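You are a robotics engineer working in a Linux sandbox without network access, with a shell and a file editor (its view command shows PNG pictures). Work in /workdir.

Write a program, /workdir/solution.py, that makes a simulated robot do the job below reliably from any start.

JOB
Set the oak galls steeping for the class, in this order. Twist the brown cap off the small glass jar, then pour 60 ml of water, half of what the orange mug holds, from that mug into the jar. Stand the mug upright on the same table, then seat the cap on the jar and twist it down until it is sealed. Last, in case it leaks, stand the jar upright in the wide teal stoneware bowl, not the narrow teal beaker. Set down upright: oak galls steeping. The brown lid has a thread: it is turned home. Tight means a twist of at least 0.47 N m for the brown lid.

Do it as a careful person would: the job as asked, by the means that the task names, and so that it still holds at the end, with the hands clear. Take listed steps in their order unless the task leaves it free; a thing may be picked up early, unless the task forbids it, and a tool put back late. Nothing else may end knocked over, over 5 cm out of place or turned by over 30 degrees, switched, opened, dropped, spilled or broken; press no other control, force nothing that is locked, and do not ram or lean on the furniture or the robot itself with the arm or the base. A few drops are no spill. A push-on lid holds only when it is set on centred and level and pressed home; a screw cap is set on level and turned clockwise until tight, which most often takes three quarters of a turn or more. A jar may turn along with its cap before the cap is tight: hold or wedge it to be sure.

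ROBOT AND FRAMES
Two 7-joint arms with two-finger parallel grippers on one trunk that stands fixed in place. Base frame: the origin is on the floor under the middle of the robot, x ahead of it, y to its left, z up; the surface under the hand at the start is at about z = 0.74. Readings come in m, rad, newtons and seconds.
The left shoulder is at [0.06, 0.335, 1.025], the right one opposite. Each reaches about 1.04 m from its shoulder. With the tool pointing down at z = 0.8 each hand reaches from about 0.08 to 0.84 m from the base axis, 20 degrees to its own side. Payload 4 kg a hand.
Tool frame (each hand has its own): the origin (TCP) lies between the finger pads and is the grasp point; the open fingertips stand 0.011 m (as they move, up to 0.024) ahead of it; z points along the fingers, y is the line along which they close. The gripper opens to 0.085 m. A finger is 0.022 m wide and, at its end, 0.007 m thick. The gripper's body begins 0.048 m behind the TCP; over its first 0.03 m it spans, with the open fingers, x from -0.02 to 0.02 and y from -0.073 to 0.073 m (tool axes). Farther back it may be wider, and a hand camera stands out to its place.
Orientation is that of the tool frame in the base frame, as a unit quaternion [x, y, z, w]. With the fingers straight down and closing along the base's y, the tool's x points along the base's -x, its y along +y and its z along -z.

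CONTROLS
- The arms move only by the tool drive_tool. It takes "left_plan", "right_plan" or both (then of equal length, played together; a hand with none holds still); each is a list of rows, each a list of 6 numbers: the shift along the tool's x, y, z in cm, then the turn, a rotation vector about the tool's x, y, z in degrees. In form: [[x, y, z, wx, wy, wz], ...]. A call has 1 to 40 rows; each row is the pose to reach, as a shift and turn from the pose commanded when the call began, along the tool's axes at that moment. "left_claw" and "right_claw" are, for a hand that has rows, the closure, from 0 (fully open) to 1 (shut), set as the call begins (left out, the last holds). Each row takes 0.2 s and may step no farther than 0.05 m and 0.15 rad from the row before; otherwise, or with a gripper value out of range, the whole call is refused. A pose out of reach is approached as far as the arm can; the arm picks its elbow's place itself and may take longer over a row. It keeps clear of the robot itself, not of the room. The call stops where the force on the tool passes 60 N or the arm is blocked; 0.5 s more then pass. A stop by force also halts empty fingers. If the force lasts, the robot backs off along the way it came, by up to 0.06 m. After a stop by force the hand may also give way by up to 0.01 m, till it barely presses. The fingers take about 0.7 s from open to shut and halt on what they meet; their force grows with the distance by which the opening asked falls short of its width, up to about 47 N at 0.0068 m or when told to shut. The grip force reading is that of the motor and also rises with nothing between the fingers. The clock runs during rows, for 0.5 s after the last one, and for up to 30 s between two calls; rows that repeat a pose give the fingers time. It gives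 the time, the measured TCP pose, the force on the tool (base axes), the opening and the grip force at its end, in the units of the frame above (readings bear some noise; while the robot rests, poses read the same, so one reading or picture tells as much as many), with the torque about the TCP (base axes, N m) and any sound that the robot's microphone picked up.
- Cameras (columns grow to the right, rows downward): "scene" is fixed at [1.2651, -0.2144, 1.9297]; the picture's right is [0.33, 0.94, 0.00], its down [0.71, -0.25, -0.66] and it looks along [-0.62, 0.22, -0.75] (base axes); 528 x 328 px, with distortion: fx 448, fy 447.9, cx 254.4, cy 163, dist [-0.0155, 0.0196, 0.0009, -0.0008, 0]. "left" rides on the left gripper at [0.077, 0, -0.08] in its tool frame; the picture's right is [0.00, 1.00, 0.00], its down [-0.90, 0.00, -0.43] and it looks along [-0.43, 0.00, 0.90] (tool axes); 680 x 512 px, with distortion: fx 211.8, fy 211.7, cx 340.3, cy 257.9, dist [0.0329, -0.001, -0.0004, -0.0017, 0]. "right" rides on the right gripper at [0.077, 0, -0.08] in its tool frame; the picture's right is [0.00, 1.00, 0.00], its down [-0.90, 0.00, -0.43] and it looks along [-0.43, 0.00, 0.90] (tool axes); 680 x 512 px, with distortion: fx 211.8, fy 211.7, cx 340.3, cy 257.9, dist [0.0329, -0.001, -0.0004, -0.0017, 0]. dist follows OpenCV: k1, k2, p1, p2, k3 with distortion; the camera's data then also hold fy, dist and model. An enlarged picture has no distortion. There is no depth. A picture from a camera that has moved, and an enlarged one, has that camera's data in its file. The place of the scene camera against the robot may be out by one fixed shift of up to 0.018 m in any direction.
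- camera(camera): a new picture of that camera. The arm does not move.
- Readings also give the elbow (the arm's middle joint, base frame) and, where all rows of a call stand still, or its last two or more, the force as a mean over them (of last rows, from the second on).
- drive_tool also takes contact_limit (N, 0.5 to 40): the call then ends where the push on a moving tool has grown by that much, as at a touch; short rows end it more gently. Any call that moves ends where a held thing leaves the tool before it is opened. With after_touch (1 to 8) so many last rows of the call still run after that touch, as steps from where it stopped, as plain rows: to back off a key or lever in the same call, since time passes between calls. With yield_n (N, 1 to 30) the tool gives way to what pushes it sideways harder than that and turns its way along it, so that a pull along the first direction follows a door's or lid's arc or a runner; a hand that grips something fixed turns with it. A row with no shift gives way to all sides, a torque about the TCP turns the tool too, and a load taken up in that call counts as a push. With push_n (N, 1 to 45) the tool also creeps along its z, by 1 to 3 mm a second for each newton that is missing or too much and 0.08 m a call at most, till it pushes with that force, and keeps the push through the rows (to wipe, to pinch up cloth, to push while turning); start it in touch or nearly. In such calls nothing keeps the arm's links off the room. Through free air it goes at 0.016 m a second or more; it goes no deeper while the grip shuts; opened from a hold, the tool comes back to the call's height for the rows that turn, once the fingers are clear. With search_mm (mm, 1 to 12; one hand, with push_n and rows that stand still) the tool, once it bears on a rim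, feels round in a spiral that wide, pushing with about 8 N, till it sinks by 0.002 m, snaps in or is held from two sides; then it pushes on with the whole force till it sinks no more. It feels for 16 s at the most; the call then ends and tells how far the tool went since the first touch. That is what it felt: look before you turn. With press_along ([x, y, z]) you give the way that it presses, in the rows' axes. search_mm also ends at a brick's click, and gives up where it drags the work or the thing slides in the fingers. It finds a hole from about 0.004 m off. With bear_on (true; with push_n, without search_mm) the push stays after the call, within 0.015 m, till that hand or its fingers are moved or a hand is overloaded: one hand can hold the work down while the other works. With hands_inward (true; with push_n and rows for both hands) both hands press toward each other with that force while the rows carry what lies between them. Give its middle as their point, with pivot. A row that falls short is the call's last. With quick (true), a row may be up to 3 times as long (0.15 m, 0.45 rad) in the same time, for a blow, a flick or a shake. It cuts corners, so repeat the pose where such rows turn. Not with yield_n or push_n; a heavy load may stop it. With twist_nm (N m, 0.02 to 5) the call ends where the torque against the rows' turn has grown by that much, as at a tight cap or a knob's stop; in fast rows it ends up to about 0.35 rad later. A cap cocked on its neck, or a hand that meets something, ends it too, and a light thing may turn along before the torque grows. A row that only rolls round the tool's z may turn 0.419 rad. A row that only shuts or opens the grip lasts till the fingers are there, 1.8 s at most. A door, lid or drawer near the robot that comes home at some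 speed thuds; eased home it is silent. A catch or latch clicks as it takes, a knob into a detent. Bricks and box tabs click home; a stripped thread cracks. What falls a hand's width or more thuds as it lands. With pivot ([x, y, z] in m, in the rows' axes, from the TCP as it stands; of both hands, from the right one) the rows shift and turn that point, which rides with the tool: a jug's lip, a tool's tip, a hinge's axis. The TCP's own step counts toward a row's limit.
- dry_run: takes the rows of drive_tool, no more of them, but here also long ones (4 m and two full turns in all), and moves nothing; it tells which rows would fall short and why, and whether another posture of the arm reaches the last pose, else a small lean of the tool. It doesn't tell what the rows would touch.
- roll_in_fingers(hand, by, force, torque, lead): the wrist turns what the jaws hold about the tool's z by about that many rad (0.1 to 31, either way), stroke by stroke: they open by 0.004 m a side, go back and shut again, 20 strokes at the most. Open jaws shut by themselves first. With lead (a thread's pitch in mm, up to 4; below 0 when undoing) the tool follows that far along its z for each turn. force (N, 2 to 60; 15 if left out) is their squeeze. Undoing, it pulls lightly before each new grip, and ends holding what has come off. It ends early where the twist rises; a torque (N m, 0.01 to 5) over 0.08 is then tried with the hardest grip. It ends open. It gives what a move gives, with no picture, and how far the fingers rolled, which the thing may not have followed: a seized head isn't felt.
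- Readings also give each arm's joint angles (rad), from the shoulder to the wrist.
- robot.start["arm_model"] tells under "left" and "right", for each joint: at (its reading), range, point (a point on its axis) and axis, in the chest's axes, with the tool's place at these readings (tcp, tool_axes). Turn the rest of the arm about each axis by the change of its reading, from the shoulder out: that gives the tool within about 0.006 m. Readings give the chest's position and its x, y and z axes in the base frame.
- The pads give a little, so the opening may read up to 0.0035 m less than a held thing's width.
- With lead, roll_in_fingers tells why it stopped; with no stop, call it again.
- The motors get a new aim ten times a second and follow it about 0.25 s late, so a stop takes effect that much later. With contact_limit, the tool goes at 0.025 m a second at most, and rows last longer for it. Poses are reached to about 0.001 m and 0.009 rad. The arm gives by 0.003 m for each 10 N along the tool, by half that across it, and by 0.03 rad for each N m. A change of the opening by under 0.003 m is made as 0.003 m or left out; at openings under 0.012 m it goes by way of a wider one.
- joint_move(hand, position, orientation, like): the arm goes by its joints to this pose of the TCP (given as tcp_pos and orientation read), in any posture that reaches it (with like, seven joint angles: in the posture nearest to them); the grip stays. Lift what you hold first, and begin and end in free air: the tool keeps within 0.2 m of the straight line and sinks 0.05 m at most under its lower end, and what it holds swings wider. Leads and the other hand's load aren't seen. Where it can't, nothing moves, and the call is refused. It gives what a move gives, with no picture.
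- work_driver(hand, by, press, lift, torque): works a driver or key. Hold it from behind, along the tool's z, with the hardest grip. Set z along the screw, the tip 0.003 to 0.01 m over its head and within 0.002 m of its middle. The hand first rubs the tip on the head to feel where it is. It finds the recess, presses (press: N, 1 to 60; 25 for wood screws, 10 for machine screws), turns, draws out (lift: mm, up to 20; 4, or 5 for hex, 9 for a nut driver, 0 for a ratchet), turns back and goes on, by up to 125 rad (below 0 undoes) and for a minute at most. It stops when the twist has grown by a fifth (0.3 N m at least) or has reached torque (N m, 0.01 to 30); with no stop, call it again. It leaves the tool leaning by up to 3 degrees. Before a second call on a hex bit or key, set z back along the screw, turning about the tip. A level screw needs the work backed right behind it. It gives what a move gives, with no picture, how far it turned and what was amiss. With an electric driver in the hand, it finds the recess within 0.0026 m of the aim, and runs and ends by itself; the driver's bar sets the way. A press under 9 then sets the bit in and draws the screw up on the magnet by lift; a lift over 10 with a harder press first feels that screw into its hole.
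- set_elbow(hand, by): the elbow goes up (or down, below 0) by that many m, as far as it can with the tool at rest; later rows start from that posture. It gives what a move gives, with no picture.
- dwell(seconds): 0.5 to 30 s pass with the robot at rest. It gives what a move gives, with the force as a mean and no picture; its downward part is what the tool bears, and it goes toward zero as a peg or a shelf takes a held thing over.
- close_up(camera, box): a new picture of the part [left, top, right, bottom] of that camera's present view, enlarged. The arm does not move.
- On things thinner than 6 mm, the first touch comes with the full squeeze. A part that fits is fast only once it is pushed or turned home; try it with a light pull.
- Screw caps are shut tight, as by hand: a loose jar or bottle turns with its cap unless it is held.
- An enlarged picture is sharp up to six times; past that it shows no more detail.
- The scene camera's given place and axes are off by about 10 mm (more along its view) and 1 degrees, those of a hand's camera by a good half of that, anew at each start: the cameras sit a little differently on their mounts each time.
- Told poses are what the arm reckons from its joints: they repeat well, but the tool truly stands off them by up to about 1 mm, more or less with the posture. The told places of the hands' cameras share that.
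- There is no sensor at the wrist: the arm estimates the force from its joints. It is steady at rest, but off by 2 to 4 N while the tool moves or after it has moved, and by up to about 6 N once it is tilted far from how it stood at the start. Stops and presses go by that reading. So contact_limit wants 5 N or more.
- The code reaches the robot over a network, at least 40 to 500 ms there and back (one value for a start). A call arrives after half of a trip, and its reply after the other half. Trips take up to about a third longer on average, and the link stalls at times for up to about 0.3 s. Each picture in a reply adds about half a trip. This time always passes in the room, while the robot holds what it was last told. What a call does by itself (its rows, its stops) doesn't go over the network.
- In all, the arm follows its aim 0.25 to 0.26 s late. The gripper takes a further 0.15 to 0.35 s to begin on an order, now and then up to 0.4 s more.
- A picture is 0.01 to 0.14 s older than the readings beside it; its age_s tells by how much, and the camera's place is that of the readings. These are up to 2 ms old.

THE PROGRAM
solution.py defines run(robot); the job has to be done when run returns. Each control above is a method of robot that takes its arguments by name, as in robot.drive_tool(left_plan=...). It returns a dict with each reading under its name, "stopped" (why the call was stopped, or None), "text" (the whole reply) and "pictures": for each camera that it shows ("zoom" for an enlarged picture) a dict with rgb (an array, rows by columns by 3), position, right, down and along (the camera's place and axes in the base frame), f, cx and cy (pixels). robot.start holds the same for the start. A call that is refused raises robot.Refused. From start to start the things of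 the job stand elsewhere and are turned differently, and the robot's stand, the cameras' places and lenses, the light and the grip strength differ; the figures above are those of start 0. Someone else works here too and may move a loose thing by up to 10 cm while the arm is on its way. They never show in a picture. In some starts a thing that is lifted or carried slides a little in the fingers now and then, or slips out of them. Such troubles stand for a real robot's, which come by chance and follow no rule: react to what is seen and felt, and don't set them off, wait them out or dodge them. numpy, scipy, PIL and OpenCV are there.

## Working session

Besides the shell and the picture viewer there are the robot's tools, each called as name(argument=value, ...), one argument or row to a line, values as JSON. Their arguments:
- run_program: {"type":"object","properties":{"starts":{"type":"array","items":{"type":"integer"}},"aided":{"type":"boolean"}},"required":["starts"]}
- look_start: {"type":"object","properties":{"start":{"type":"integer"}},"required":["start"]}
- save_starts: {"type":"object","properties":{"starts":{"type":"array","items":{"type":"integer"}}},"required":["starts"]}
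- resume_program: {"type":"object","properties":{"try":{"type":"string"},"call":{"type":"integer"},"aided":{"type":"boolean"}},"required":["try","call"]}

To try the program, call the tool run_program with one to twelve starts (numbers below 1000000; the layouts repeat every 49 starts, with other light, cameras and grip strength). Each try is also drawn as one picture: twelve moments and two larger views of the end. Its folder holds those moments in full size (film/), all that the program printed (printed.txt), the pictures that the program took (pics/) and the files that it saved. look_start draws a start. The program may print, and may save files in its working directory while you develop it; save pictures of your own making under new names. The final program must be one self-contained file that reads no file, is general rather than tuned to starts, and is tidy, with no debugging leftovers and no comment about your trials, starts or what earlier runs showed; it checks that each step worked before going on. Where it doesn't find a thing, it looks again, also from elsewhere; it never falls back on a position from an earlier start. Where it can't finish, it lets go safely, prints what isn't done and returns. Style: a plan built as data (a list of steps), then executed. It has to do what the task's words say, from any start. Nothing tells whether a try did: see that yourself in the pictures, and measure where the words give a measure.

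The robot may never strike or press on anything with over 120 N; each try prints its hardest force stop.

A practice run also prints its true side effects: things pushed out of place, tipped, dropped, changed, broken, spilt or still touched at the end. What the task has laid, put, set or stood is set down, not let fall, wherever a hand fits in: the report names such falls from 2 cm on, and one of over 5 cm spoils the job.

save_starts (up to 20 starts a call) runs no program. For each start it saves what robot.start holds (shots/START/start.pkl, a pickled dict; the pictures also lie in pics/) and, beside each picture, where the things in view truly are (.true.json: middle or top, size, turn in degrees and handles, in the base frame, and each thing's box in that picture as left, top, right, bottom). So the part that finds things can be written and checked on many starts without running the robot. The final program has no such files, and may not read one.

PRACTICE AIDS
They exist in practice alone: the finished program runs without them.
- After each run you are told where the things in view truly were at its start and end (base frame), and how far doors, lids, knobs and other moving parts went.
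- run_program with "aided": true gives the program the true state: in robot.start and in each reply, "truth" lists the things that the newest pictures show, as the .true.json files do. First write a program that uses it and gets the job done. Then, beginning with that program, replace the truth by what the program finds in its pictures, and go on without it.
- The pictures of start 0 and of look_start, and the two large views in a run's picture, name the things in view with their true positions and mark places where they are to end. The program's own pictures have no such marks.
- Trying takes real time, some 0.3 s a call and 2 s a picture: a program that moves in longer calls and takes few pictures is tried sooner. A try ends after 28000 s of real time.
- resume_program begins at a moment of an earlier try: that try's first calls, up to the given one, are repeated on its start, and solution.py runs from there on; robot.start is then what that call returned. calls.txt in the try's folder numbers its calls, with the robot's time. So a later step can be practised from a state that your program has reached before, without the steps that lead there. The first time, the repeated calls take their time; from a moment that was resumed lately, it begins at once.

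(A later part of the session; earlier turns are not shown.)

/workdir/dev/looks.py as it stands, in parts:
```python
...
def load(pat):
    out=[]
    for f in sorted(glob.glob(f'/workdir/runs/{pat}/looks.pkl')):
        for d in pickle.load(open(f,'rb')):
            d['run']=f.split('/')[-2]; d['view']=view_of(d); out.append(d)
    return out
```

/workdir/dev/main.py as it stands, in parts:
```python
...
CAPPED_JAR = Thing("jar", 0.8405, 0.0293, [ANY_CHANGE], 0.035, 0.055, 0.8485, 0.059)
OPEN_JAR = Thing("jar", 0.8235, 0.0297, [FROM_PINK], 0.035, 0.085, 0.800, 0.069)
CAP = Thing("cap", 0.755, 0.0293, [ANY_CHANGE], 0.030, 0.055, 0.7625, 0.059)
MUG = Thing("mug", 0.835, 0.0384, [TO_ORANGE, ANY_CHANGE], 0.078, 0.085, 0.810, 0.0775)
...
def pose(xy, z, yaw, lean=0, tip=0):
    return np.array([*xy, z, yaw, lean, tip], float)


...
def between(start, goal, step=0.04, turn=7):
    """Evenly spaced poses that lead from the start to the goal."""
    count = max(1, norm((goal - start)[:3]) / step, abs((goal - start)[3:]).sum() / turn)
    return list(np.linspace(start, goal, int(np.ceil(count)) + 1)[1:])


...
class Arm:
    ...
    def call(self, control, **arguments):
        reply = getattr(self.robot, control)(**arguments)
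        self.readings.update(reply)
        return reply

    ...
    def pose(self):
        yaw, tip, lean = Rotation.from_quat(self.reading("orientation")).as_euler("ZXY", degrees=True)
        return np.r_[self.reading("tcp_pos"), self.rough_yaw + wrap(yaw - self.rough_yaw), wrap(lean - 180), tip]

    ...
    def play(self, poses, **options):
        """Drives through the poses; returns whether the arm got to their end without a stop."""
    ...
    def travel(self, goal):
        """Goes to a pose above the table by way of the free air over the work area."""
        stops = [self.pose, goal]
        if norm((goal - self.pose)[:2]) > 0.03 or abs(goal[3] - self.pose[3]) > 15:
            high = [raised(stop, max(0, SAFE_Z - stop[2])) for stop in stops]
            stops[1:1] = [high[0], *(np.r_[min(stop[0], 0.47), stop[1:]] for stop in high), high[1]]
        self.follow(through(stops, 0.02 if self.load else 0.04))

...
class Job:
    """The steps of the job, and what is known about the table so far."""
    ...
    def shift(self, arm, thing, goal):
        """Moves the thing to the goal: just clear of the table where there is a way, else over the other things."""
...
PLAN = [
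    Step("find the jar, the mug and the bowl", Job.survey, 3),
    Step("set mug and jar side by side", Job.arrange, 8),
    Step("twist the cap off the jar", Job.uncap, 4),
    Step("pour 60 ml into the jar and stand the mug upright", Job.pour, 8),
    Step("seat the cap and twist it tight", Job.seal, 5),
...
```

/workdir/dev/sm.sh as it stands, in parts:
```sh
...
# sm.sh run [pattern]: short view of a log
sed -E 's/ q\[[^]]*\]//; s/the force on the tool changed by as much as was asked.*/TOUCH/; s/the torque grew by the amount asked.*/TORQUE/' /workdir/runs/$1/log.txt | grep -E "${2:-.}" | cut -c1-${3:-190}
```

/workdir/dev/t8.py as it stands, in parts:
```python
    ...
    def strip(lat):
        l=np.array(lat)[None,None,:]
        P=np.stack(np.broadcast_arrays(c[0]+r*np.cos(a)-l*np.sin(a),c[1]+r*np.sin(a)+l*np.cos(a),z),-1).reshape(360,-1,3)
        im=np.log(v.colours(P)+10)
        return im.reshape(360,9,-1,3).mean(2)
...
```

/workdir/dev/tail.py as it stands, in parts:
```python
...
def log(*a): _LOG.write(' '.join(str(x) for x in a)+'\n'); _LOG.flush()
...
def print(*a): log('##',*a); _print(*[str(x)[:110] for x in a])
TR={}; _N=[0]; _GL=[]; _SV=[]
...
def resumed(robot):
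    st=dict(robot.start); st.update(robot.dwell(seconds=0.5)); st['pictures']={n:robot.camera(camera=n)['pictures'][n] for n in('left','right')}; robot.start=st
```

run_program(
  starts=[29,30,34,35,36,39,40,41,43,46,47,11],
  aided=true,
)

```text
start 29: the program ran to its end; ended at 451 s after 187 calls; force stops 0; side effects: none; picture: runs/047_start29/film.png
truly, at the start (base frame, m): oak gall jar middle [0.511, -0.032, 0.789], turned -100.0 degrees; mug middle [0.328, 0.231, 0.787], turned 87.0 degrees; stoneware bowl middle [0.393, -0.241, 0.786], turned 174.0 degrees; brown lid middle [0.511, -0.032, 0.834], turned -100.0 degrees; yarn ball middle [0.325, 0.43, 0.78], turned -100.0 degrees; yarn ball middle [0.66, 0.192, 0.78], turned -120.0 degrees
truly, at the end (base frame, m): oak gall jar middle [0.392, -0.242, 0.793], turned -105.0 degrees; mug middle [0.32, 0.11, 0.787], turned 146.0 degrees; stoneware bowl middle [0.393, -0.241, 0.786], turned 174.0 degrees; brown lid middle [0.392, -0.242, 0.838], turned 132.0 degrees; yarn ball middle [0.325, 0.43, 0.78], turned -100.0 degrees; yarn ball middle [0.591, 0.542, 0.78], turned 160.0 degrees; yarn ball middle [0.391, 0.645, 0.78], turned 135.0 degrees; yarn ball middle [0.688, 0.437, 0.78], turned 180.0 degrees; yarn ball middle [0.66, 0.192, 0.78], turned -120.0 degrees; yarn ball middle [0.515, 0.66, 0.78], turned 145.0 degrees; yarn ball middle [0.727, 0.307, 0.78], turned 160.0 degrees
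Poured 59 ml of 119 ml, by the level in the mug.
The oak galls are steeping.

start 30: the program ran to its end; ended at 502 s after 200 calls; force stops 0; side effects: none; picture: runs/047_start30/film.png
truly, at the start (base frame, m): oak gall jar middle [0.265, 0.041, 0.789], turned -91.0 degrees; mug middle [0.367, 0.217, 0.787], turned -179.0 degrees; far class table top [0.8, 0.225, 0.74], turned -180.0 degrees; stoneware bowl middle [0.311, -0.177, 0.786], turned -177.0 degrees; brown lid middle [0.265, 0.041, 0.834], turned -91.0 degrees; yarn ball middle [0.61, 0.243, 0.78], turned -120.0 degrees; yarn ball middle [0.275, 0.48, 0.78], turned -100.0 degrees; yarn ball middle [0.677, 0.357, 0.78], turned 160.0 degrees
truly, at the end (base frame, m): oak gall jar middle [0.313, -0.174, 0.793], turned -97.0 degrees; mug middle [0.322, 0.109, 0.787], turned 148.0 degrees; far class table top [0.8, 0.225, 0.74], turned -180.0 degrees; stoneware bowl middle [0.311, -0.177, 0.786], turned -177.0 degrees; brown lid middle [0.313, -0.174, 0.838], turned 145.0 degrees; yarn ball middle [0.275, 0.48, 0.78], turned -100.0 degrees; yarn ball middle [0.61, 0.243, 0.78], turned -120.0 degrees; yarn ball middle [0.638, 0.487, 0.78], turned -180.0 degrees; yarn ball middle [0.541, 0.592, 0.78], turned 160.0 degrees; yarn ball middle [0.677, 0.357, 0.78], turned 160.0 degrees; yarn ball middle [0.34, 0.695, 0.78], turned 135.0 degrees; yarn ball middle [0.465, 0.71, 0.78], turned 145.0 degrees
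Poured 64 ml of 117 ml, by the level in the mug.
Setback in 'stand the jar in the bowl': the right arm stopped short (stopped in row 6 (right hand): the held t
The oak galls are steeping.

start 34: the program ran to its end; ended at 477 s after 190 calls; force stops 0; side effects: none; picture: runs/047_start34/film.png
truly, at the start (base frame, m): oak gall jar middle [0.332, -0.076, 0.789], turned -63.0 degrees; mug middle [0.3, 0.214, 0.787], turned 169.0 degrees; stoneware bowl middle [0.66, -0.254, 0.786], turned -58.0 degrees; brown lid middle [0.332, -0.076, 0.834], turned -63.0 degrees; yarn ball middle [0.61, 0.242, 0.78], turned -120.0 degrees; yarn ball middle [0.73, 0.136, 0.78], turned 160.0 degrees
truly, at the end (base frame, m): oak gall jar middle [0.662, -0.251, 0.793], turned -64.0 degrees; mug middle [0.317, 0.11, 0.787], turned 150.0 degrees; stoneware bowl middle [0.66, -0.254, 0.786], turned -58.0 degrees; yarn ball middle [0.275, 0.48, 0.78], turned -100.0 degrees; brown lid middle [0.662, -0.251, 0.838], turned 173.0 degrees; yarn ball middle [0.61, 0.242, 0.78], turned -120.0 degrees; yarn ball middle [0.638, 0.487, 0.78], turned 180.0 degrees; yarn ball middle [0.541, 0.592, 0.78], turned 160.0 degrees; yarn ball middle [0.677, 0.357, 0.78], turned 160.0 degrees; yarn ball middle [0.341, 0.695, 0.78], turned 135.0 degrees; yarn ball middle [0.465, 0.71, 0.78], turned 145.0 degrees
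Poured 59 ml of 119 ml, by the level in the mug.
The oak galls are steeping.

start 35: the program ran to its end; ended at 454 s after 188 calls; force stops 0; side effects: none; picture: runs/047_start35/film.png
truly, at the start (base frame, m): oak gall jar middle [0.385, -0.086, 0.789], turned 140.0 degrees; mug middle [0.323, 0.149, 0.787], turned 89.0 degrees; far class table top [0.8, 0.225, 0.74], turned 180.0 degrees; stoneware bowl middle [0.678, -0.222, 0.786], turned 72.0 degrees; brown lid middle [0.385, -0.086, 0.834], turned 140.0 degrees
truly, at the end (base frame, m): oak gall jar middle [0.68, -0.222, 0.793], turned 134.0 degrees; mug middle [0.321, 0.107, 0.787], turned 151.0 degrees; far class table top [0.8, 0.225, 0.74], turned 180.0 degrees; stoneware bowl middle [0.678, -0.222, 0.786], turned 72.0 degrees; yarn ball middle [0.275, 0.48, 0.78], turned -100.0 degrees; yarn ball middle [0.61, 0.242, 0.78], turned -120.0 degrees; brown lid middle [0.68, -0.222, 0.838], turned 4.0 degrees; yarn ball middle [0.638, 0.487, 0.78], turned 180.0 degrees; yarn ball middle [0.541, 0.592, 0.78], turned 160.0 degrees; yarn ball middle [0.677, 0.357, 0.78], turned 160.0 degrees; yarn ball middle [0.341, 0.695, 0.78], turned 135.0 degrees; yarn ball middle [0.465, 0.71, 0.78], turned 145.0 degrees
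Poured 58 ml of 119 ml, by the level in the mug.
The oak galls are steeping.

start 36: the program ran to its end; ended at 454 s after 187 calls; force stops 0; side effects: none; picture: runs/047_start36/film.png
truly, at the start (base frame, m): oak gall jar middle [0.334, -0.189, 0.789], turned -131.0 degrees; mug middle [0.348, 0.096, 0.787], turned 91.0 degrees; far class table top [0.8, 0.225, 0.74], turned 180.0 degrees; stoneware bowl middle [0.743, -0.255, 0.786], turned 94.0 degrees; brown lid middle [0.334, -0.189, 0.834], turned -131.0 degrees
truly, at the end (base frame, m): oak gall jar middle [0.745, -0.255, 0.793], turned -137.0 degrees; mug middle [0.319, 0.108, 0.787], turned 151.0 degrees; far class table top [0.8, 0.225, 0.74], turned 180.0 degrees; stoneware bowl middle [0.743, -0.255, 0.786], turned 94.0 degrees; yarn ball middle [0.275, 0.48, 0.78], turned -100.0 degrees; yarn ball middle [0.61, 0.242, 0.78], turned -120.0 degrees; yarn ball middle [0.638, 0.487, 0.78], turned 180.0 degrees; yarn ball middle [0.541, 0.592, 0.78], turned 160.0 degrees; yarn ball middle [0.677, 0.357, 0.78], turned 160.0 degrees; brown lid middle [0.745, -0.255, 0.838], turned 98.0 degrees; yarn ball middle [0.341, 0.695, 0.78], turned 135.0 degrees; yarn ball middle [0.465, 0.71, 0.78], turned 145.0 degrees
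Poured 60 ml of 119 ml, by the level in the mug.
The oak galls are steeping.

start 39: the program ran to its end; ended at 451 s after 189 calls; force stops 0; side effects: none; picture: runs/047_start39/film.png
truly, at the start (base frame, m): oak gall jar middle [0.477, -0.152, 0.789], turned 53.0 degrees; mug middle [0.335, 0.054, 0.787], turned -51.0 degrees; stoneware bowl middle [0.429, -0.318, 0.786], turned 69.0 degrees; brown lid middle [0.477, -0.152, 0.834], turned 53.0 degrees; yarn ball middle [0.66, 0.192, 0.78], turned -120.0 degrees
truly, at the end (base frame, m): oak gall jar middle [0.429, -0.317, 0.793], turned 50.0 degrees; mug middle [0.317, 0.108, 0.787], turned 150.0 degrees; stoneware bowl middle [0.429, -0.318, 0.786], turned 69.0 degrees; brown lid middle [0.429, -0.317, 0.838], turned -77.0 degrees; yarn ball middle [0.325, 0.43, 0.78], turned -100.0 degrees; yarn ball middle [0.591, 0.542, 0.78], turned 160.0 degrees; yarn ball middle [0.391, 0.645, 0.78], turned 135.0 degrees; yarn ball middle [0.688, 0.437, 0.78], turned 180.0 degrees; yarn ball middle [0.66, 0.192, 0.78], turned -120.0 degrees; yarn ball middle [0.515, 0.66, 0.78], turned 145.0 degrees; yarn ball middle [0.727, 0.307, 0.78], turned 160.0 degrees
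Poured 57 ml of 121 ml, by the level in the mug.
The oak galls are steeping.

start 40: the program ran to its end; ended at 463 s after 188 calls; force stops 0; side effects: none; picture: runs/047_start40/film.png
truly, at the start (base frame, m): oak gall jar middle [0.374, 0.133, 0.789], turned -52.0 degrees; mug middle [0.449, 0.278, 0.787], turned 29.0 degrees; stoneware bowl middle [0.381, -0.357, 0.786], turned 70.0 degrees; brown lid middle [0.374, 0.133, 0.834], turned -52.0 degrees; yarn ball middle [0.325, 0.48, 0.78], turned -100.0 degrees; yarn ball middle [0.66, 0.242, 0.78], turned -120.0 degrees
truly, at the end (base frame, m): oak gall jar middle [0.381, -0.357, 0.793], turned -52.0 degrees; mug middle [0.32, 0.109, 0.787], turned 150.0 degrees; stoneware bowl middle [0.381, -0.357, 0.786], turned 70.0 degrees; brown lid middle [0.381, -0.357, 0.838], turned 180.0 degrees; yarn ball middle [0.325, 0.48, 0.78], turned -100.0 degrees; yarn ball middle [0.66, 0.242, 0.78], turned -120.0 degrees; yarn ball middle [0.591, 0.592, 0.78], turned 160.0 degrees; yarn ball middle [0.688, 0.487, 0.78], turned 180.0 degrees; yarn ball middle [0.727, 0.357, 0.78], turned 160.0 degrees; yarn ball middle [0.391, 0.695, 0.78], turned 135.0 degrees
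Poured 59 ml of 119 ml, by the level in the mug.
The oak galls are steeping.

start 41: the program ran to its end; ended at 457 s after 187 calls; force stops 0; side effects: none; picture: runs/047_start41/film.png
truly, at the start (base frame, m): oak gall jar middle [0.526, -0.06, 0.789], turned -96.0 degrees; mug middle [0.336, 0.049, 0.787], turned 46.0 degrees; stoneware bowl middle [0.476, -0.25, 0.786], turned 72.0 degrees; brown lid middle [0.526, -0.06, 0.834], turned -96.0 degrees
truly, at the end (base frame, m): oak gall jar middle [0.476, -0.25, 0.793], turned -98.0 degrees; mug middle [0.319, 0.107, 0.787], turned 150.0 degrees; stoneware bowl middle [0.476, -0.25, 0.786], turned 72.0 degrees; brown lid middle [0.476, -0.25, 0.838], turned 137.0 degrees; yarn ball middle [0.325, 0.53, 0.78], turned -100.0 degrees; yarn ball middle [0.66, 0.292, 0.78], turned -120.0 degrees; yarn ball middle [0.727, 0.407, 0.78], turned 160.0 degrees; yarn ball middle [0.688, 0.537, 0.78], turned 180.0 degrees; yarn ball middle [0.591, 0.642, 0.78], turned 160.0 degrees
Poured 58 ml of 119 ml, by the level in the mug.
The oak galls are steeping.

start 43: the program ran to its end; ended at 558 s after 190 calls; force stops 0; side effects: none; picture: runs/047_start43/film.png
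truly, at the start (base frame, m): oak gall jar middle [0.255, -0.171, 0.789], turned -106.0 degrees; mug middle [0.435, 0.225, 0.787], turned 175.0 degrees; stoneware bowl middle [0.625, -0.38, 0.786], turned -29.0 degrees; brown lid middle [0.255, -0.171, 0.834], turned -106.0 degrees
truly, at the end (base frame, m): oak gall jar middle [0.624, -0.38, 0.793], turned -108.0 degrees; mug middle [0.32, 0.109, 0.787], turned 147.0 degrees; stoneware bowl middle [0.625, -0.38, 0.786], turned -29.0 degrees; brown lid middle [0.624, -0.38, 0.838], turned 129.0 degrees; yarn ball middle [0.275, 0.43, 0.78], turned -100.0 degrees; yarn ball middle [0.541, 0.542, 0.78], turned 160.0 degrees; yarn ball middle [0.638, 0.437, 0.78], turned 180.0 degrees; yarn ball middle [0.61, 0.192, 0.78], turned -120.0 degrees; yarn ball middle [0.677, 0.307, 0.78], turned 160.0 degrees; yarn ball middle [0.341, 0.645, 0.78], turned 135.0 degrees; yarn ball middle [0.465, 0.66, 0.78], turned 145.0 degrees; yarn ball middle [0.689, 0.566, 0.78], turned 180.0 degrees
Poured 60 ml of 119 ml, by the level in the mug.
The oak galls are steeping.

start 46: the program ran to its end; ended at 462 s after 190 calls; force stops 0; side effects: none; picture: runs/047_start46/film.png
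truly, at the start (base frame, m): oak gall jar middle [0.579, -0.238, 0.789], turned 136.0 degrees; mug middle [0.332, -0.018, 0.787], turned -27.0 degrees; far class table top [0.8, 0.175, 0.74], turned 180.0 degrees; stoneware bowl middle [0.539, -0.386, 0.786], turned -105.0 degrees; yarn ball middle [0.61, 0.192, 0.78], turned -120.0 degrees; brown lid middle [0.579, -0.238, 0.834], turned 136.0 degrees; yarn ball middle [0.73, 0.086, 0.78], turned 160.0 degrees; yarn ball middle [0.677, 0.307, 0.78], turned 160.0 degrees
truly, at the end (base frame, m): oak gall jar middle [0.538, -0.386, 0.793], turned 133.0 degrees; mug middle [0.322, 0.112, 0.787], turned 144.0 degrees; far class table top [0.8, 0.175, 0.74], turned 180.0 degrees; stoneware bowl middle [0.539, -0.386, 0.786], turned -105.0 degrees; brown lid middle [0.538, -0.386, 0.838], turned 11.0 degrees; yarn ball middle [0.275, 0.43, 0.78], turned -100.0 degrees; yarn ball middle [0.541, 0.542, 0.78], turned 160.0 degrees; yarn ball middle [0.638, 0.437, 0.78], turned 180.0 degrees; yarn ball middle [0.61, 0.192, 0.78], turned -120.0 degrees; yarn ball middle [0.677, 0.307, 0.78], turned 160.0 degrees; yarn ball middle [0.341, 0.645, 0.78], turned 135.0 degrees; yarn ball middle [0.465, 0.66, 0.78], turned 145.0 degrees; yarn ball middle [0.689, 0.566, 0.78], turned 180.0 degrees
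Poured 60 ml of 121 ml, by the level in the mug.
The oak galls are steeping.

start 47: the program ran to its end; ended at 454 s after 189 calls; force stops 0; side effects: none; picture: runs/047_start47/film.png
truly, at the start (base frame, m): oak gall jar middle [0.535, -0.084, 0.789], turned 1.0 degrees; mug middle [0.339, 0.089, 0.787], turned 79.0 degrees; far class table top [0.8, 0.175, 0.74], turned 180.0 degrees; stoneware bowl middle [0.34, -0.328, 0.786], turned -102.0 degrees; brown lid middle [0.535, -0.084, 0.834], turned 1.0 degrees
truly, at the end (base frame, m): oak gall jar middle [0.339, -0.328, 0.793], turned -1.0 degrees; mug middle [0.319, 0.107, 0.787], turned 151.0 degrees; far class table top [0.8, 0.175, 0.74], turned 180.0 degrees; stoneware bowl middle [0.34, -0.328, 0.786], turned -102.0 degrees; brown lid middle [0.339, -0.328, 0.838], turned -129.0 degrees; yarn ball middle [0.275, 0.43, 0.78], turned -100.0 degrees; yarn ball middle [0.541, 0.542, 0.78], turned 160.0 degrees; yarn ball middle [0.638, 0.437, 0.78], turned 180.0 degrees; yarn ball middle [0.61, 0.192, 0.78], turned -120.0 degrees; yarn ball middle [0.677, 0.307, 0.78], turned 160.0 degrees; yarn ball middle [0.341, 0.645, 0.78], turned 135.0 degrees; yarn ball middle [0.465, 0.66, 0.78], turned 145.0 degrees; yarn ball middle [0.689, 0.566, 0.78], turned 180.0 degrees
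Poured 57 ml of 121 ml, by the level in the mug.
The oak galls are steeping.

start 11: the program ran to its end; ended at 522 s after 198 calls; force stops 0; side effects: none; picture: runs/047_start11/film.png
truly, at the start (base frame, m): oak gall jar middle [0.394, -0.106, 0.789], turned -58.0 degrees; mug middle [0.556, -0.044, 0.787], turned 87.0 degrees; far class table top [0.85, 0.175, 0.74], turned 180.0 degrees; stoneware bowl middle [0.77, -0.408, 0.786], turned 87.0 degrees; brown lid middle [0.394, -0.106, 0.834], turned -58.0 degrees; yarn ball middle [0.66, 0.192, 0.78], turned -120.0 degrees
truly, at the end (base frame, m): oak gall jar middle [0.771, -0.408, 0.793], turned -89.0 degrees; mug middle [0.319, 0.106, 0.787], turned 150.0 degrees; far class table top [0.85, 0.175, 0.74], turned 180.0 degrees; stoneware bowl middle [0.77, -0.408, 0.786], turned 87.0 degrees; yarn ball middle [0.325, 0.43, 0.78], turned -100.0 degrees; yarn ball middle [0.591, 0.542, 0.78], turned 160.0 degrees; yarn ball middle [0.391, 0.645, 0.78], turned 135.0 degrees; yarn ball middle [0.688, 0.437, 0.78], turned 180.0 degrees; yarn ball middle [0.66, 0.192, 0.78], turned -120.0 degrees; yarn ball middle [0.515, 0.66, 0.78], turned 145.0 degrees; brown lid middle [0.771, -0.408, 0.838], turned 148.0 degrees; yarn ball middle [0.727, 0.307, 0.78], turned 160.0 degrees
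Poured 60 ml of 119 ml, by the level in the mug.
The oak galls are steeping.
```

```bash
cd /workdir; awk '/STEP seat/,/STEP stand/' runs/047_start11/log.txt | sed -E 's/ q\[[^]]*\]//; s/the force on the tool changed by as much as was asked.*/TOUCH/; s/the torque grew by the amount asked.*/TORQUE/' | cut -c1-200 | tail -42
```

```text
   LOC 145 jar z0.8235 -> [0.4767 0.0512] err [0.7 1.2] moved [-0.  -0.1]
146 t365 {'right_plan': 14} [0.4008, -0.3618, 1.0499] y-129.9 l0.0 t-0.1 F[0.0, -2.0, 0.2] Mz-0.01 w0.0852 
147 t370 {'left_plan': 22} [0.4766, 0.1016, 0.9594] y-90.2 l0.1 t-0.6 F[-0.7, -0.4, 0.9] Mz0.07 w0.0852 
148 t373 {'left_plan': 9} [0.4775, 0.101, 0.9284] y-89.7 l-60.0 t0.3 F[0.6, 1.3, 1.2] Mz-0.23 w0.0852 
149 t379 {'left_plan': 25, 'contact_limit': 8} [0.4767, 0.1017, 0.8075] y-90.2 l-60.0 t0.2 F[1.3, 0.2, 1.9] Mz-0.25 w0.0852 
150 t382 {'right_plan': 14} [0.4769, 0.0515, 0.9581] y-39.9 l0.1 t-0.1 F[0.6, -0.6, 0.2] Mz-0.04 w0.0852 
   evidence 0.83 next 0.20 at [0.4767 0.0512]
   LOC 151 jar z0.8235 -> [0.4767 0.0515] err [0.7 1.5] moved [0.  0.3]
152 t386 {'left_plan': 11, 'contact_limit': 8} [0.4762, 0.0582, 0.7826] y-89.7 l-60.2 t0.1 F[1.6, 2.6, 1.4] Mz-0.33 w0.0852 
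153 t388 {'left_plan': 2, 'left_claw': 0.33} [0.4762, 0.0584, 0.7829] y-89.9 l-60.2 t0.2 F[1.1, 2.6, 2.3] Mz-0.28 w0.0692 
   evidence 0.81 next 0.19 at [0.4767 0.0512]
   LOC 154 jar z0.8235 -> [0.4771 0.0514] err [1.1 1.4] moved [0.4 0.2]
155 t390 {'right_plan': 7} [0.4405, -0.0887, 0.8724] y-40.0 l-0.0 t-0.1 F[0.4, -2.0, 2.2] Mz0.12 w0.0852 
   evidence 0.98 next 0.27 at [ 0.4405 -0.0889]
   LOC 156 cap z0.755 -> [ 0.4402 -0.0891] err [1.2 0.9] moved [-0.2 -0.2]
157 t396 {'right_plan': 22, 'contact_limit': 8} [0.4411, -0.0889, 0.7623] y-40.0 l-0.0 t-0.1 F[-0.3, -0.3, 0.5] Mz0.0 w0.0852 
158 t398 {'right_plan': 2, 'right_claw': 0.44} [0.4409, -0.089, 0.7627] y-40.0 l-0.3 t0.2 F[-0.1, -0.4, 1.5] Mz0.04 w0.0588 
159 t402 {'right_plan': 15} [0.4773, 0.0512, 0.8731] y-39.9 l0.3 t-0.1 F[-1.8, 0.8, 0.3] Mz-0.03 w0.0588 
160 t404 {'right_plan': 15, 'contact_limit': 8} [0.4777, 0.0518, 0.8609] y-40.0 l0.1 t-0.1 F[0.4, -0.6, 2.2] Mz-0.06 w0.0588 stopped in row 10 (right hand): TOUCH
161 t409 {'right_plan': 2, 'push_n': 8, 'search_mm': 5} [0.4763, 0.0495, 0.8523] y-40.0 l-0.0 t0.3 F[1.3, 0.6, 1.4] Mz-0.03 w0.0588 stopped in row 2 (right hand): it sank and bears again, or is held f
162 t410 {'right_plan': 1} [0.4763, 0.0495, 0.8523] y-40.0 l-0.0 t0.3 F[0.6, -0.2, 3.3] Mz-0.02 w0.0588 
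163 t419 {'right_plan': 39, 'twist_nm': 0.8} [0.4754, 0.0497, 0.8514] y-139.7 l-0.2 t0.2 F[-2.4, -1.4, 2.7] Mz0.04 w0.0588 
164 t420 {'right_plan': 2, 'right_claw': 0.16} [0.4763, 0.0492, 0.8503] y-139.9 l0.3 t0.5 F[0.4, -0.5, 0.6] Mz-0.07 w0.0716 
165 t424 {'right_plan': 15} [0.4765, 0.0486, 0.85] y-40.1 l0.2 t-0.2 F[0.8, -0.3, 1.1] Mz0.01 w0.0716 
166 t426 {'right_plan': 2, 'right_claw': 0.44} [0.4763, 0.0498, 0.8508] y-40.2 l0.2 t-0.2 F[0.9, 0.3, 2.5] Mz0.01 w0.0585 
167 t434 {'right_plan': 39, 'twist_nm': 0.8} [0.476, 0.0497, 0.8497] y-139.6 l0.1 t-0.5 F[-2.1, -0.2, -0.9] Mz0.1 w0.0585 
168 t436 {'right_plan': 2, 'right_claw': 0.16} [0.4767, 0.0493, 0.85] y-139.7 l0.1 t-0.5 F[0.9, 0.4, -0.5] Mz0.04 w0.0724 
169 t440 {'right_plan': 15} [0.4761, 0.0493, 0.8494] y-40.2 l-0.2 t0.3 F[-0.8, 0.4, -1.0] Mz0.02 w0.0724 
170 t441 {'right_plan': 2, 'right_claw': 0.44} [0.4764, 0.0494, 0.8499] y-40.2 l-0.2 t0.4 F[-0.6, 0.5, -0.1] Mz0.03 w0.0588 
171 t449 {'right_plan': 39, 'twist_nm': 0.8} [0.4757, 0.0495, 0.8493] y-104.8 l-0.5 t0.2 F[0.7, 0.9, -0.3] Mz0.06 w0.0588 stopped in row 27 (right hand): TORQUE
172 t451 {'right_plan': 2, 'right_claw': 0.16} [0.4757, 0.0496, 0.8493] y-104.8 l-0.5 t0.2 F[0.7, -0.7, 0.4] Mz0.12 w0.0716 
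173 t453 {'right_plan': 10} [0.4759, 0.0494, 0.8491] y-39.8 l-0.0 t0.3 F[0.3, -0.4, 1.0] Mz0.0 w0.0716 
174 t455 {'right_plan': 2, 'right_claw': 0.44} [0.476, 0.0497, 0.8494] y-39.9 l0.0 t0.4 F[0.9, -0.3, 1.0] Mz0.01 w0.0592 
175 t456 {'right_plan': 39, 'twist_nm': 0.8} [0.476, 0.0499, 0.8494] y-43.1 l0.1 t0.1 F[-1.3, -0.7, 2.8] Mz-0.36 w0.0592 stopped in row 3 (right hand): TORQUE
176 t458 {'right_plan': 2, 'right_claw': 0.0} [0.476, 0.0499, 0.8493] y-42.6 l0.2 t0.2 F[-0.1, -0.1, 1.1] Mz-0.02 w0.0852 
177 t463 {'right_plan': 16} [0.3988, -0.359, 1.0498] y-130.0 l-0.3 t0.0 F[0.2, -3.6, 0.9] Mz0.09 w0.0852 
178 t464 {'left_plan': 2, 'left_claw': 0.0} [0.4751, 0.0586, 0.7833] y-92.7 l-60.4 t-0.2 F[1.0, -0.6, 0.4] Mz-0.24 w0.0848 
179 t466 {'left_plan': 5} [0.4764, 0.1013, 0.8082] y-90.0 l-60.3 t-0.2 F[0.8, 0.2, 1.3] Mz-0.25 w0.0848 
180 t468 {'left_plan': 4} [0.4771, 0.1012, 0.928] y-89.8 l-59.7 t0.1 F[1.8, 0.6, -0.4] Mz-0.48 w0.0848 
181 t470 {'left_plan': 9} [0.4771, 0.1014, 0.9596] y-90.3 l0.0 t0.0 F[0.0, -0.1, 0.0] Mz-0.02 w0.0848 
   cpu 0.6 {'oak gall jar': ([0.475, 0.051, 0.789], -60.0, 0), 'mug': ([0.319, 0.106, 0.787], 150.0, 0), 'stoneware bowl': ([0.77, -0.408, 0.786], 87.0, 0), 'brown lid': ([0.475, 0.051, 0.834], 178.0,
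== STEP stand the jar in the bowl
```

View /workdir/runs/047_start11/film.png

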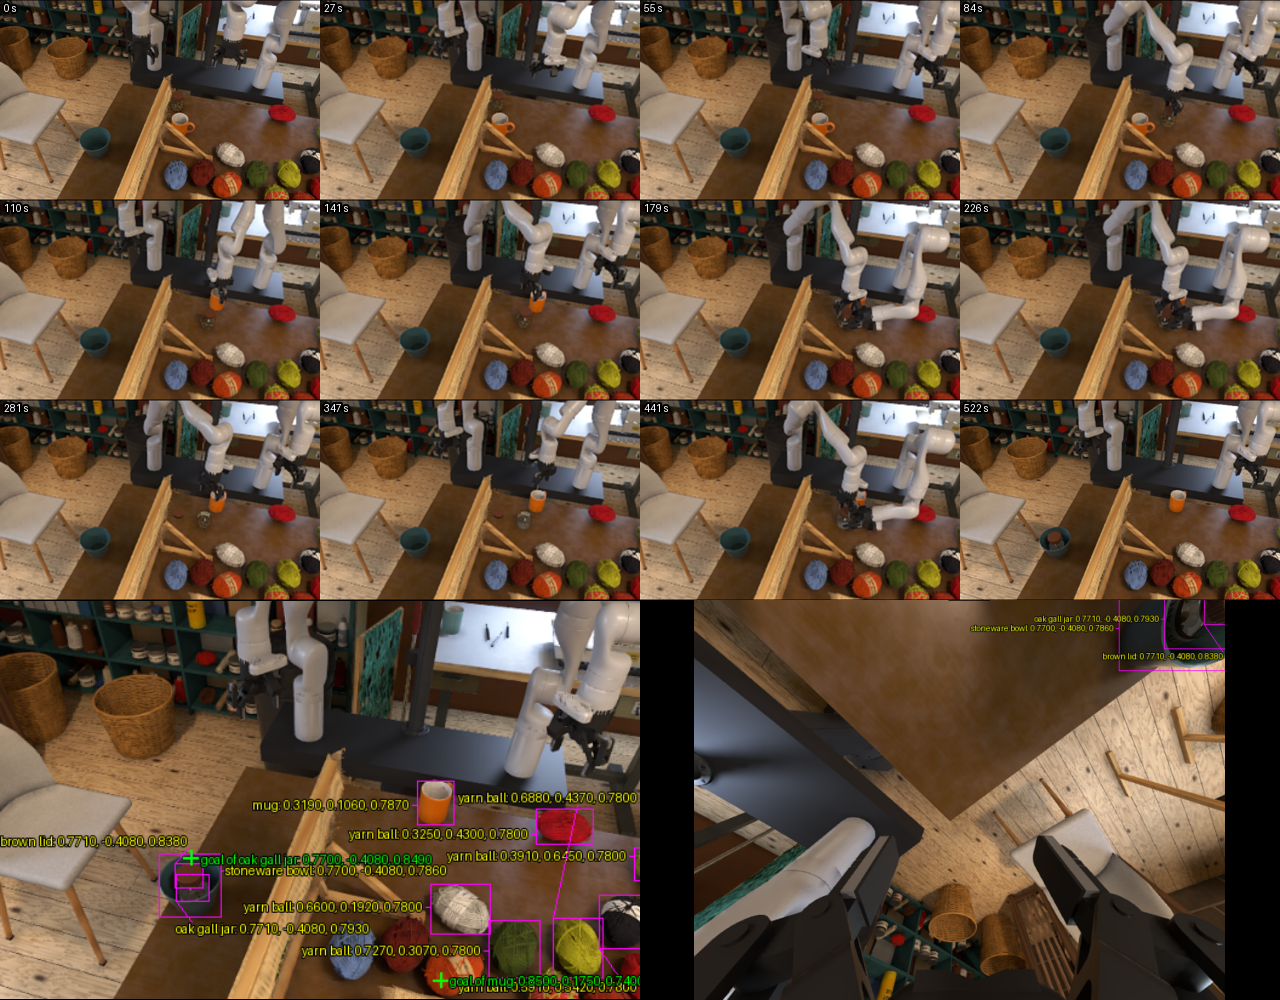

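```bash
cd /workdir; cat > dev/xt.py <<'E'

def _run(robot):
    resumed(robot); job=Job(robot); arm=job.right; arm.rough_yaw=-43; arm.load=CAP
    p=arm.pose
    for k in range(1,14):
        arm.play([p+[0,0,0,k*1.0,0,0]])
        r=arm.call('dwell',seconds=0.5)
        if k%3==1: arm.call('camera',camera='right')
        log('   Mz',r['right_moment'][2],r['left_moment'][2],'yaw',round(arm.pose[3],1),TR['brown lid']['yaw'],TR['oak gall jar']['yaw'])
E
cat dev/main.py dev/tail.py dev/xt.py > solution.py
```

```text
(no output)
```

resume_program(
  try="047_start11",
  call=175,
  aided=true,
)

```text
start 11: the program ran to its end; ended at 490 s after 34 calls; force stops 0; side effects: gall jar is still touched; gall jar/cap is still touched; picture: runs/048_start11/film.png
truly, at the start (base frame, m): oak gall jar middle [0.394, -0.106, 0.789], turned -58.0 degrees; mug middle [0.556, -0.044, 0.787], turned 87.0 degrees; far class table top [0.85, 0.175, 0.74], turned 180.0 degrees; stoneware bowl middle [0.77, -0.408, 0.786], turned 87.0 degrees; brown lid middle [0.394, -0.106, 0.834], turned -58.0 degrees; yarn ball middle [0.66, 0.192, 0.78], turned -120.0 degrees
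truly, at the end (base frame, m): oak gall jar middle [0.475, 0.05, 0.789], turned -57.0 degrees; mug middle [0.319, 0.106, 0.787], turned 150.0 degrees; far class table top [0.85, 0.175, 0.74], turned 180.0 degrees; stoneware bowl middle [0.77, -0.408, 0.786], turned 87.0 degrees; brown lid middle [0.475, 0.05, 0.834], turned -169.0 degrees; yarn ball middle [0.66, 0.192, 0.78], turned -120.0 degrees; yarn ball middle [0.78, 0.086, 0.78], turned 160.0 degrees; yarn ball middle [0.727, 0.307, 0.78], turned 160.0 degrees; yarn ball middle [0.822, -0.02, 0.78], turned 180.0 degrees; yarn ball middle [0.812, 0.191, 0.78], turned 130.0 degrees; yarn ball middle [0.325, 0.43, 0.78], turned -100.0 degrees; yarn ball middle [0.688, 0.437, 0.78], turned 180.0 degrees
```

```bash
cd /workdir; grep "   Mz" runs/048_start11/log.txt; cat runs/048_start11/printed.txt | head
```

```text
   Mz -0.33 0.02 yaw -42.5 179.0 -59.0
   Mz -0.44 0.34 yaw -41.6 180.0 -58.0
   Mz -0.56 0.27 yaw -39.9 -179.0 -58.0
   Mz -0.62 0.26 yaw -39.0 -178.0 -58.0
   Mz -0.58 0.18 yaw -37.6 -177.0 -58.0
   Mz -0.54 0.19 yaw -37.2 -176.0 -58.0
   Mz -0.64 0.27 yaw -35.6 -175.0 -58.0
   Mz -0.54 0.24 yaw -35.2 -174.0 -58.0
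   Mz -0.67 0.5 yaw -34.0 -173.0 -58.0
   Mz -0.65 0.31 yaw -32.8 -172.0 -58.0
   Mz -0.56 0.18 yaw -32.0 -171.0 -58.0
   Mz -0.33 0.06 yaw -30.7 -170.0 -58.0
   Mz -0.52 0.07 yaw -29.8 -169.0 -57.0
```

```bash
cd /workdir; cat > dev/xt.py <<'E'

def _run(robot):
    resumed(robot); job=Job(robot); arm=job.right; arm.rough_yaw=-43; arm.load=CAP
    p=arm.pose
    for k in [4,8,12,16,20,25,30,35,40,50,60,50,40,35,30,25,20,16,12,8,6,4,2,0,-1,-2,-3]:
        arm.play(between(arm.pose,p+[0,0,0.003*k/360,k*1.0,0,0],turn=2))
        r=arm.call('dwell',seconds=0.5)
        if k in(60,4,0,-3,-2): arm.call('camera',camera='right')
        log('   Mz',k,r['right_moment'][2],r['left_moment'][2],'yaw',round(arm.pose[3],1),TR['brown lid']['yaw'],TR['oak gall jar']['yaw'])
E
cat dev/main.py dev/tail.py dev/xt.py > solution.py
```

```text
(no output)
```

resume_program(
  try="047_start11",
  call=175,
  aided=true,
)

```text
start 11: the program ran to its end; ended at 532 s after 63 calls; force stops 0; side effects: gall jar is still touched; gall jar/cap is still touched; picture: runs/049_start11/film.png
truly, at the start (base frame, m): oak gall jar middle [0.394, -0.106, 0.789], turned -58.0 degrees; mug middle [0.556, -0.044, 0.787], turned 87.0 degrees; far class table top [0.85, 0.175, 0.74], turned 180.0 degrees; stoneware bowl middle [0.77, -0.408, 0.786], turned 87.0 degrees; brown lid middle [0.394, -0.106, 0.834], turned -58.0 degrees; yarn ball middle [0.66, 0.192, 0.78], turned -120.0 degrees
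truly, at the end (base frame, m): oak gall jar middle [0.475, 0.051, 0.789], turned -59.0 degrees; mug middle [0.319, 0.106, 0.787], turned 150.0 degrees; far class table top [0.85, 0.175, 0.74], turned 180.0 degrees; stoneware bowl middle [0.77, -0.408, 0.786], turned 87.0 degrees; brown lid middle [0.475, 0.051, 0.834], turned 175.0 degrees; yarn ball middle [0.66, 0.192, 0.78], turned -120.0 degrees; yarn ball middle [0.78, 0.086, 0.78], turned 160.0 degrees; yarn ball middle [0.727, 0.307, 0.78], turned 160.0 degrees; yarn ball middle [0.822, -0.02, 0.78], turned 180.0 degrees; yarn ball middle [0.812, 0.191, 0.78], turned 130.0 degrees; yarn ball middle [0.325, 0.43, 0.78], turned -100.0 degrees; yarn ball middle [0.688, 0.437, 0.78], turned 180.0 degrees
```

```bash
cd /workdir; grep "   Mz" runs/049_start11/log.txt; grep -i "sound\|heard" runs/049_start11/log.txt | head
```

```text
   Mz 4 -0.67 0.18 yaw -40.1 -179.0 -58.0
   Mz 8 -0.3 0.12 yaw -34.6 -173.0 -59.0
   Mz 12 -0.17 -0.07 yaw -30.6 -169.0 -59.0
   Mz 16 -0.23 -0.12 yaw -26.6 -165.0 -59.0
   Mz 20 0.01 -0.35 yaw -22.7 -162.0 -59.0
   Mz 25 0.01 -0.17 yaw -17.9 -157.0 -59.0
   Mz 30 -0.2 -0.05 yaw -12.7 -152.0 -59.0
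   Mz 35 -0.14 -0.18 yaw -8.0 -147.0 -59.0
   Mz 40 0.02 -0.33 yaw -3.2 -142.0 -59.0
   Mz 50 0.03 -0.28 yaw 7.3 -132.0 -58.0
   Mz 60 -0.04 -0.27 yaw 16.9 -122.0 -58.0
   Mz 50 0.07 -0.31 yaw 7.2 -132.0 -58.0
   Mz 40 -0.05 -0.34 yaw -3.1 -142.0 -58.0
   Mz 35 -0.11 0.06 yaw -8.1 -147.0 -58.0
   Mz 30 0.08 -0.26 yaw -12.9 -152.0 -58.0
   Mz 25 0.06 -0.31 yaw -17.8 -157.0 -57.0
   Mz 20 0.2 -0.3 yaw -22.8 -162.0 -58.0
   Mz 16 0.24 -0.29 yaw -26.9 -166.0 -58.0
   Mz 12 0.61 -0.73 yaw -30.6 -169.0 -58.0
   Mz 8 0.41 -0.59 yaw -34.8 -174.0 -58.0
   Mz 6 0.63 -1.13 yaw -36.8 -176.0 -58.0
   Mz 4 0.63 -1.09 yaw -38.6 -178.0 -58.0
   Mz 2 0.58 -0.97 yaw -40.9 -180.0 -59.0
   Mz 0 0.9 -1.16 yaw -42.9 178.0 -59.0
   Mz -1 0.7 -1.04 yaw -44.0 177.0 -59.0
   Mz -2 0.73 -0.96 yaw -44.6 177.0 -59.0
   Mz -3 0.93 -1.05 yaw -46.2 175.0 -59.0
```

```bash
cd /workdir; python3 - <<'E'
import glob,re,json
for f in sorted(glob.glob('runs/04[0-7]*/log.txt')):
    s=int(f.split('start')[1].split('/')[0])
    T={}
    for g in glob.glob(f'shots/{s}/pics/*.true.json'):
        for t in json.load(open(g))['things']: T[t['name']]=t
    L=open(f).read().split('\n')
    first=[l for l in L if 'cpu' in l]
    if not first: continue
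    d=eval(first[0][first[0].index('{'):])
    mv={k:round(max(abs(a-b) for a,b in zip(v[0],T[k]['centre'])),3) for k,v in d.items()}
    big=[l.strip()[:120] for l in L if 'LOC' in l and 'moved [' in l and max(abs(float(x)) for x in l.split('moved [')[1].strip(']').split())>12]
    if max(mv.values())>0.003 or big: print(f,mv,*big,sep='\n   ')
E
```

```text
runs/043_start4/log.txt
   {'oak gall jar': 0.0, 'mug': 0.0, 'stoneware bowl': 0.0, 'brown lid': 0.0}
   LOC 102 cap z0.755 -> [ 0.2862 -0.3275] err [1.2 0.5] moved [-33.8 -67.5]
runs/043_start5/log.txt
   {'oak gall jar': 0.0, 'mug': 0.0, 'stoneware bowl': 0.0, 'brown lid': 0.0}
   LOC 55 jar z0.8405 -> [0.4616 0.0237] err [ 0.6 -0.3] moved [  0.6 -26.8]
runs/044_start27/log.txt
   {'oak gall jar': 0.0, 'mug': 0.0, 'stoneware bowl': 0.0, 'brown lid': 0.0}
   LOC 183 jar z0.8405 -> [0.4406 0.0565] err [ 0.6 -1.5] moved [-14.6   4.7]
runs/044_start32/log.txt
   {'oak gall jar': 0.0, 'mug': 0.0, 'stoneware bowl': 0.0, 'brown lid': 0.0}
   LOC 33 jar z0.8405 -> [0.3331 0.1289] err [ 0.1 -1.1] moved [-36.5  23.6]
   LOC 41 jar z0.8405 -> [0.3447 0.1197] err [-0.3 -1.3] moved [-33.5  19.2]
runs/047_start30/log.txt
   {'oak gall jar': 0.0, 'mug': 0.0, 'stoneware bowl': 0.0, 'brown lid': 0.0}
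   LOC 188 jar z0.8405 -> [0.4922 0.021 ] err [ 0.2 -0. ] moved [45.3  9.8]
```

```bash
cd /workdir; cat > dev/xd.py <<'E'

def _displace(job,arm,thing,d):
    old=job.place[thing.name].copy(); h=job.handle
    log('@@ displace',thing.name,d)
    job.shift(arm,thing,old+d); arm.travel(arm.home); job.place[thing.name]=old; job.handle=h
def _hook(s,acts):
    done=[]
    def f(job):
        if not done:
            done.append(1); acts(job)
        s.action(job)
    return s._replace(action=f)
def _v(job): return int(round(job.place['bowl'][0]*1000/40))%3
def _a2(job):
    if _v(job)==0: _displace(job,job.right,CAPPED_JAR,(-0.03,-0.08))
    if _v(job)==1: _displace(job,job.left,MUG,(0.05,0.08))
def _a3(job):
    if _v(job)==0: _displace(job,job.left,OPEN_JAR,(0.0,0.08))
    if _v(job)==1: _displace(job,job.right,CAP,(-0.08,-0.03))
    if _v(job)==2: _displace(job,job.left,MUG,(0.0,-0.08))
def _a4(job):
    if _v(job)==0: _displace(job,job.right,CAP,(-0.06,-0.06))
    if _v(job)==1: _displace(job,job.left,OPEN_JAR,(0.0,0.07))
    if _v(job)==2: _displace(job,job.left,MUG,(0.06,0.08))
def _a5(job):
    _displace(job,job.right,CAPPED_JAR,(-0.04,-0.07))
for i,a in ((2,_a2),(3,_a3),(4,_a4),(5,_a5)): PLAN[i]=_hook(PLAN[i],a)
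E
cat dev/main.py dev/tail.py dev/xd.py > solution.py; python3 -c "
for s,x in ((41,.476),(35,.678),(36,.743),(39,.429),(43,.625),(46,.539),(40,.381),(29,.393),(5,.74),(13,.579),(14,.602),(25,.72)): print(s,x*25,round(x*25)%3)"
```

```text
41 11.899999999999999 0
35 16.950000000000003 2
36 18.575 1
39 10.725 2
43 15.625 1
46 13.475000000000001 1
40 9.525 1
29 9.825000000000001 1
5 18.5 0
13 14.475 2
14 15.049999999999999 0
25 18.0 0
```

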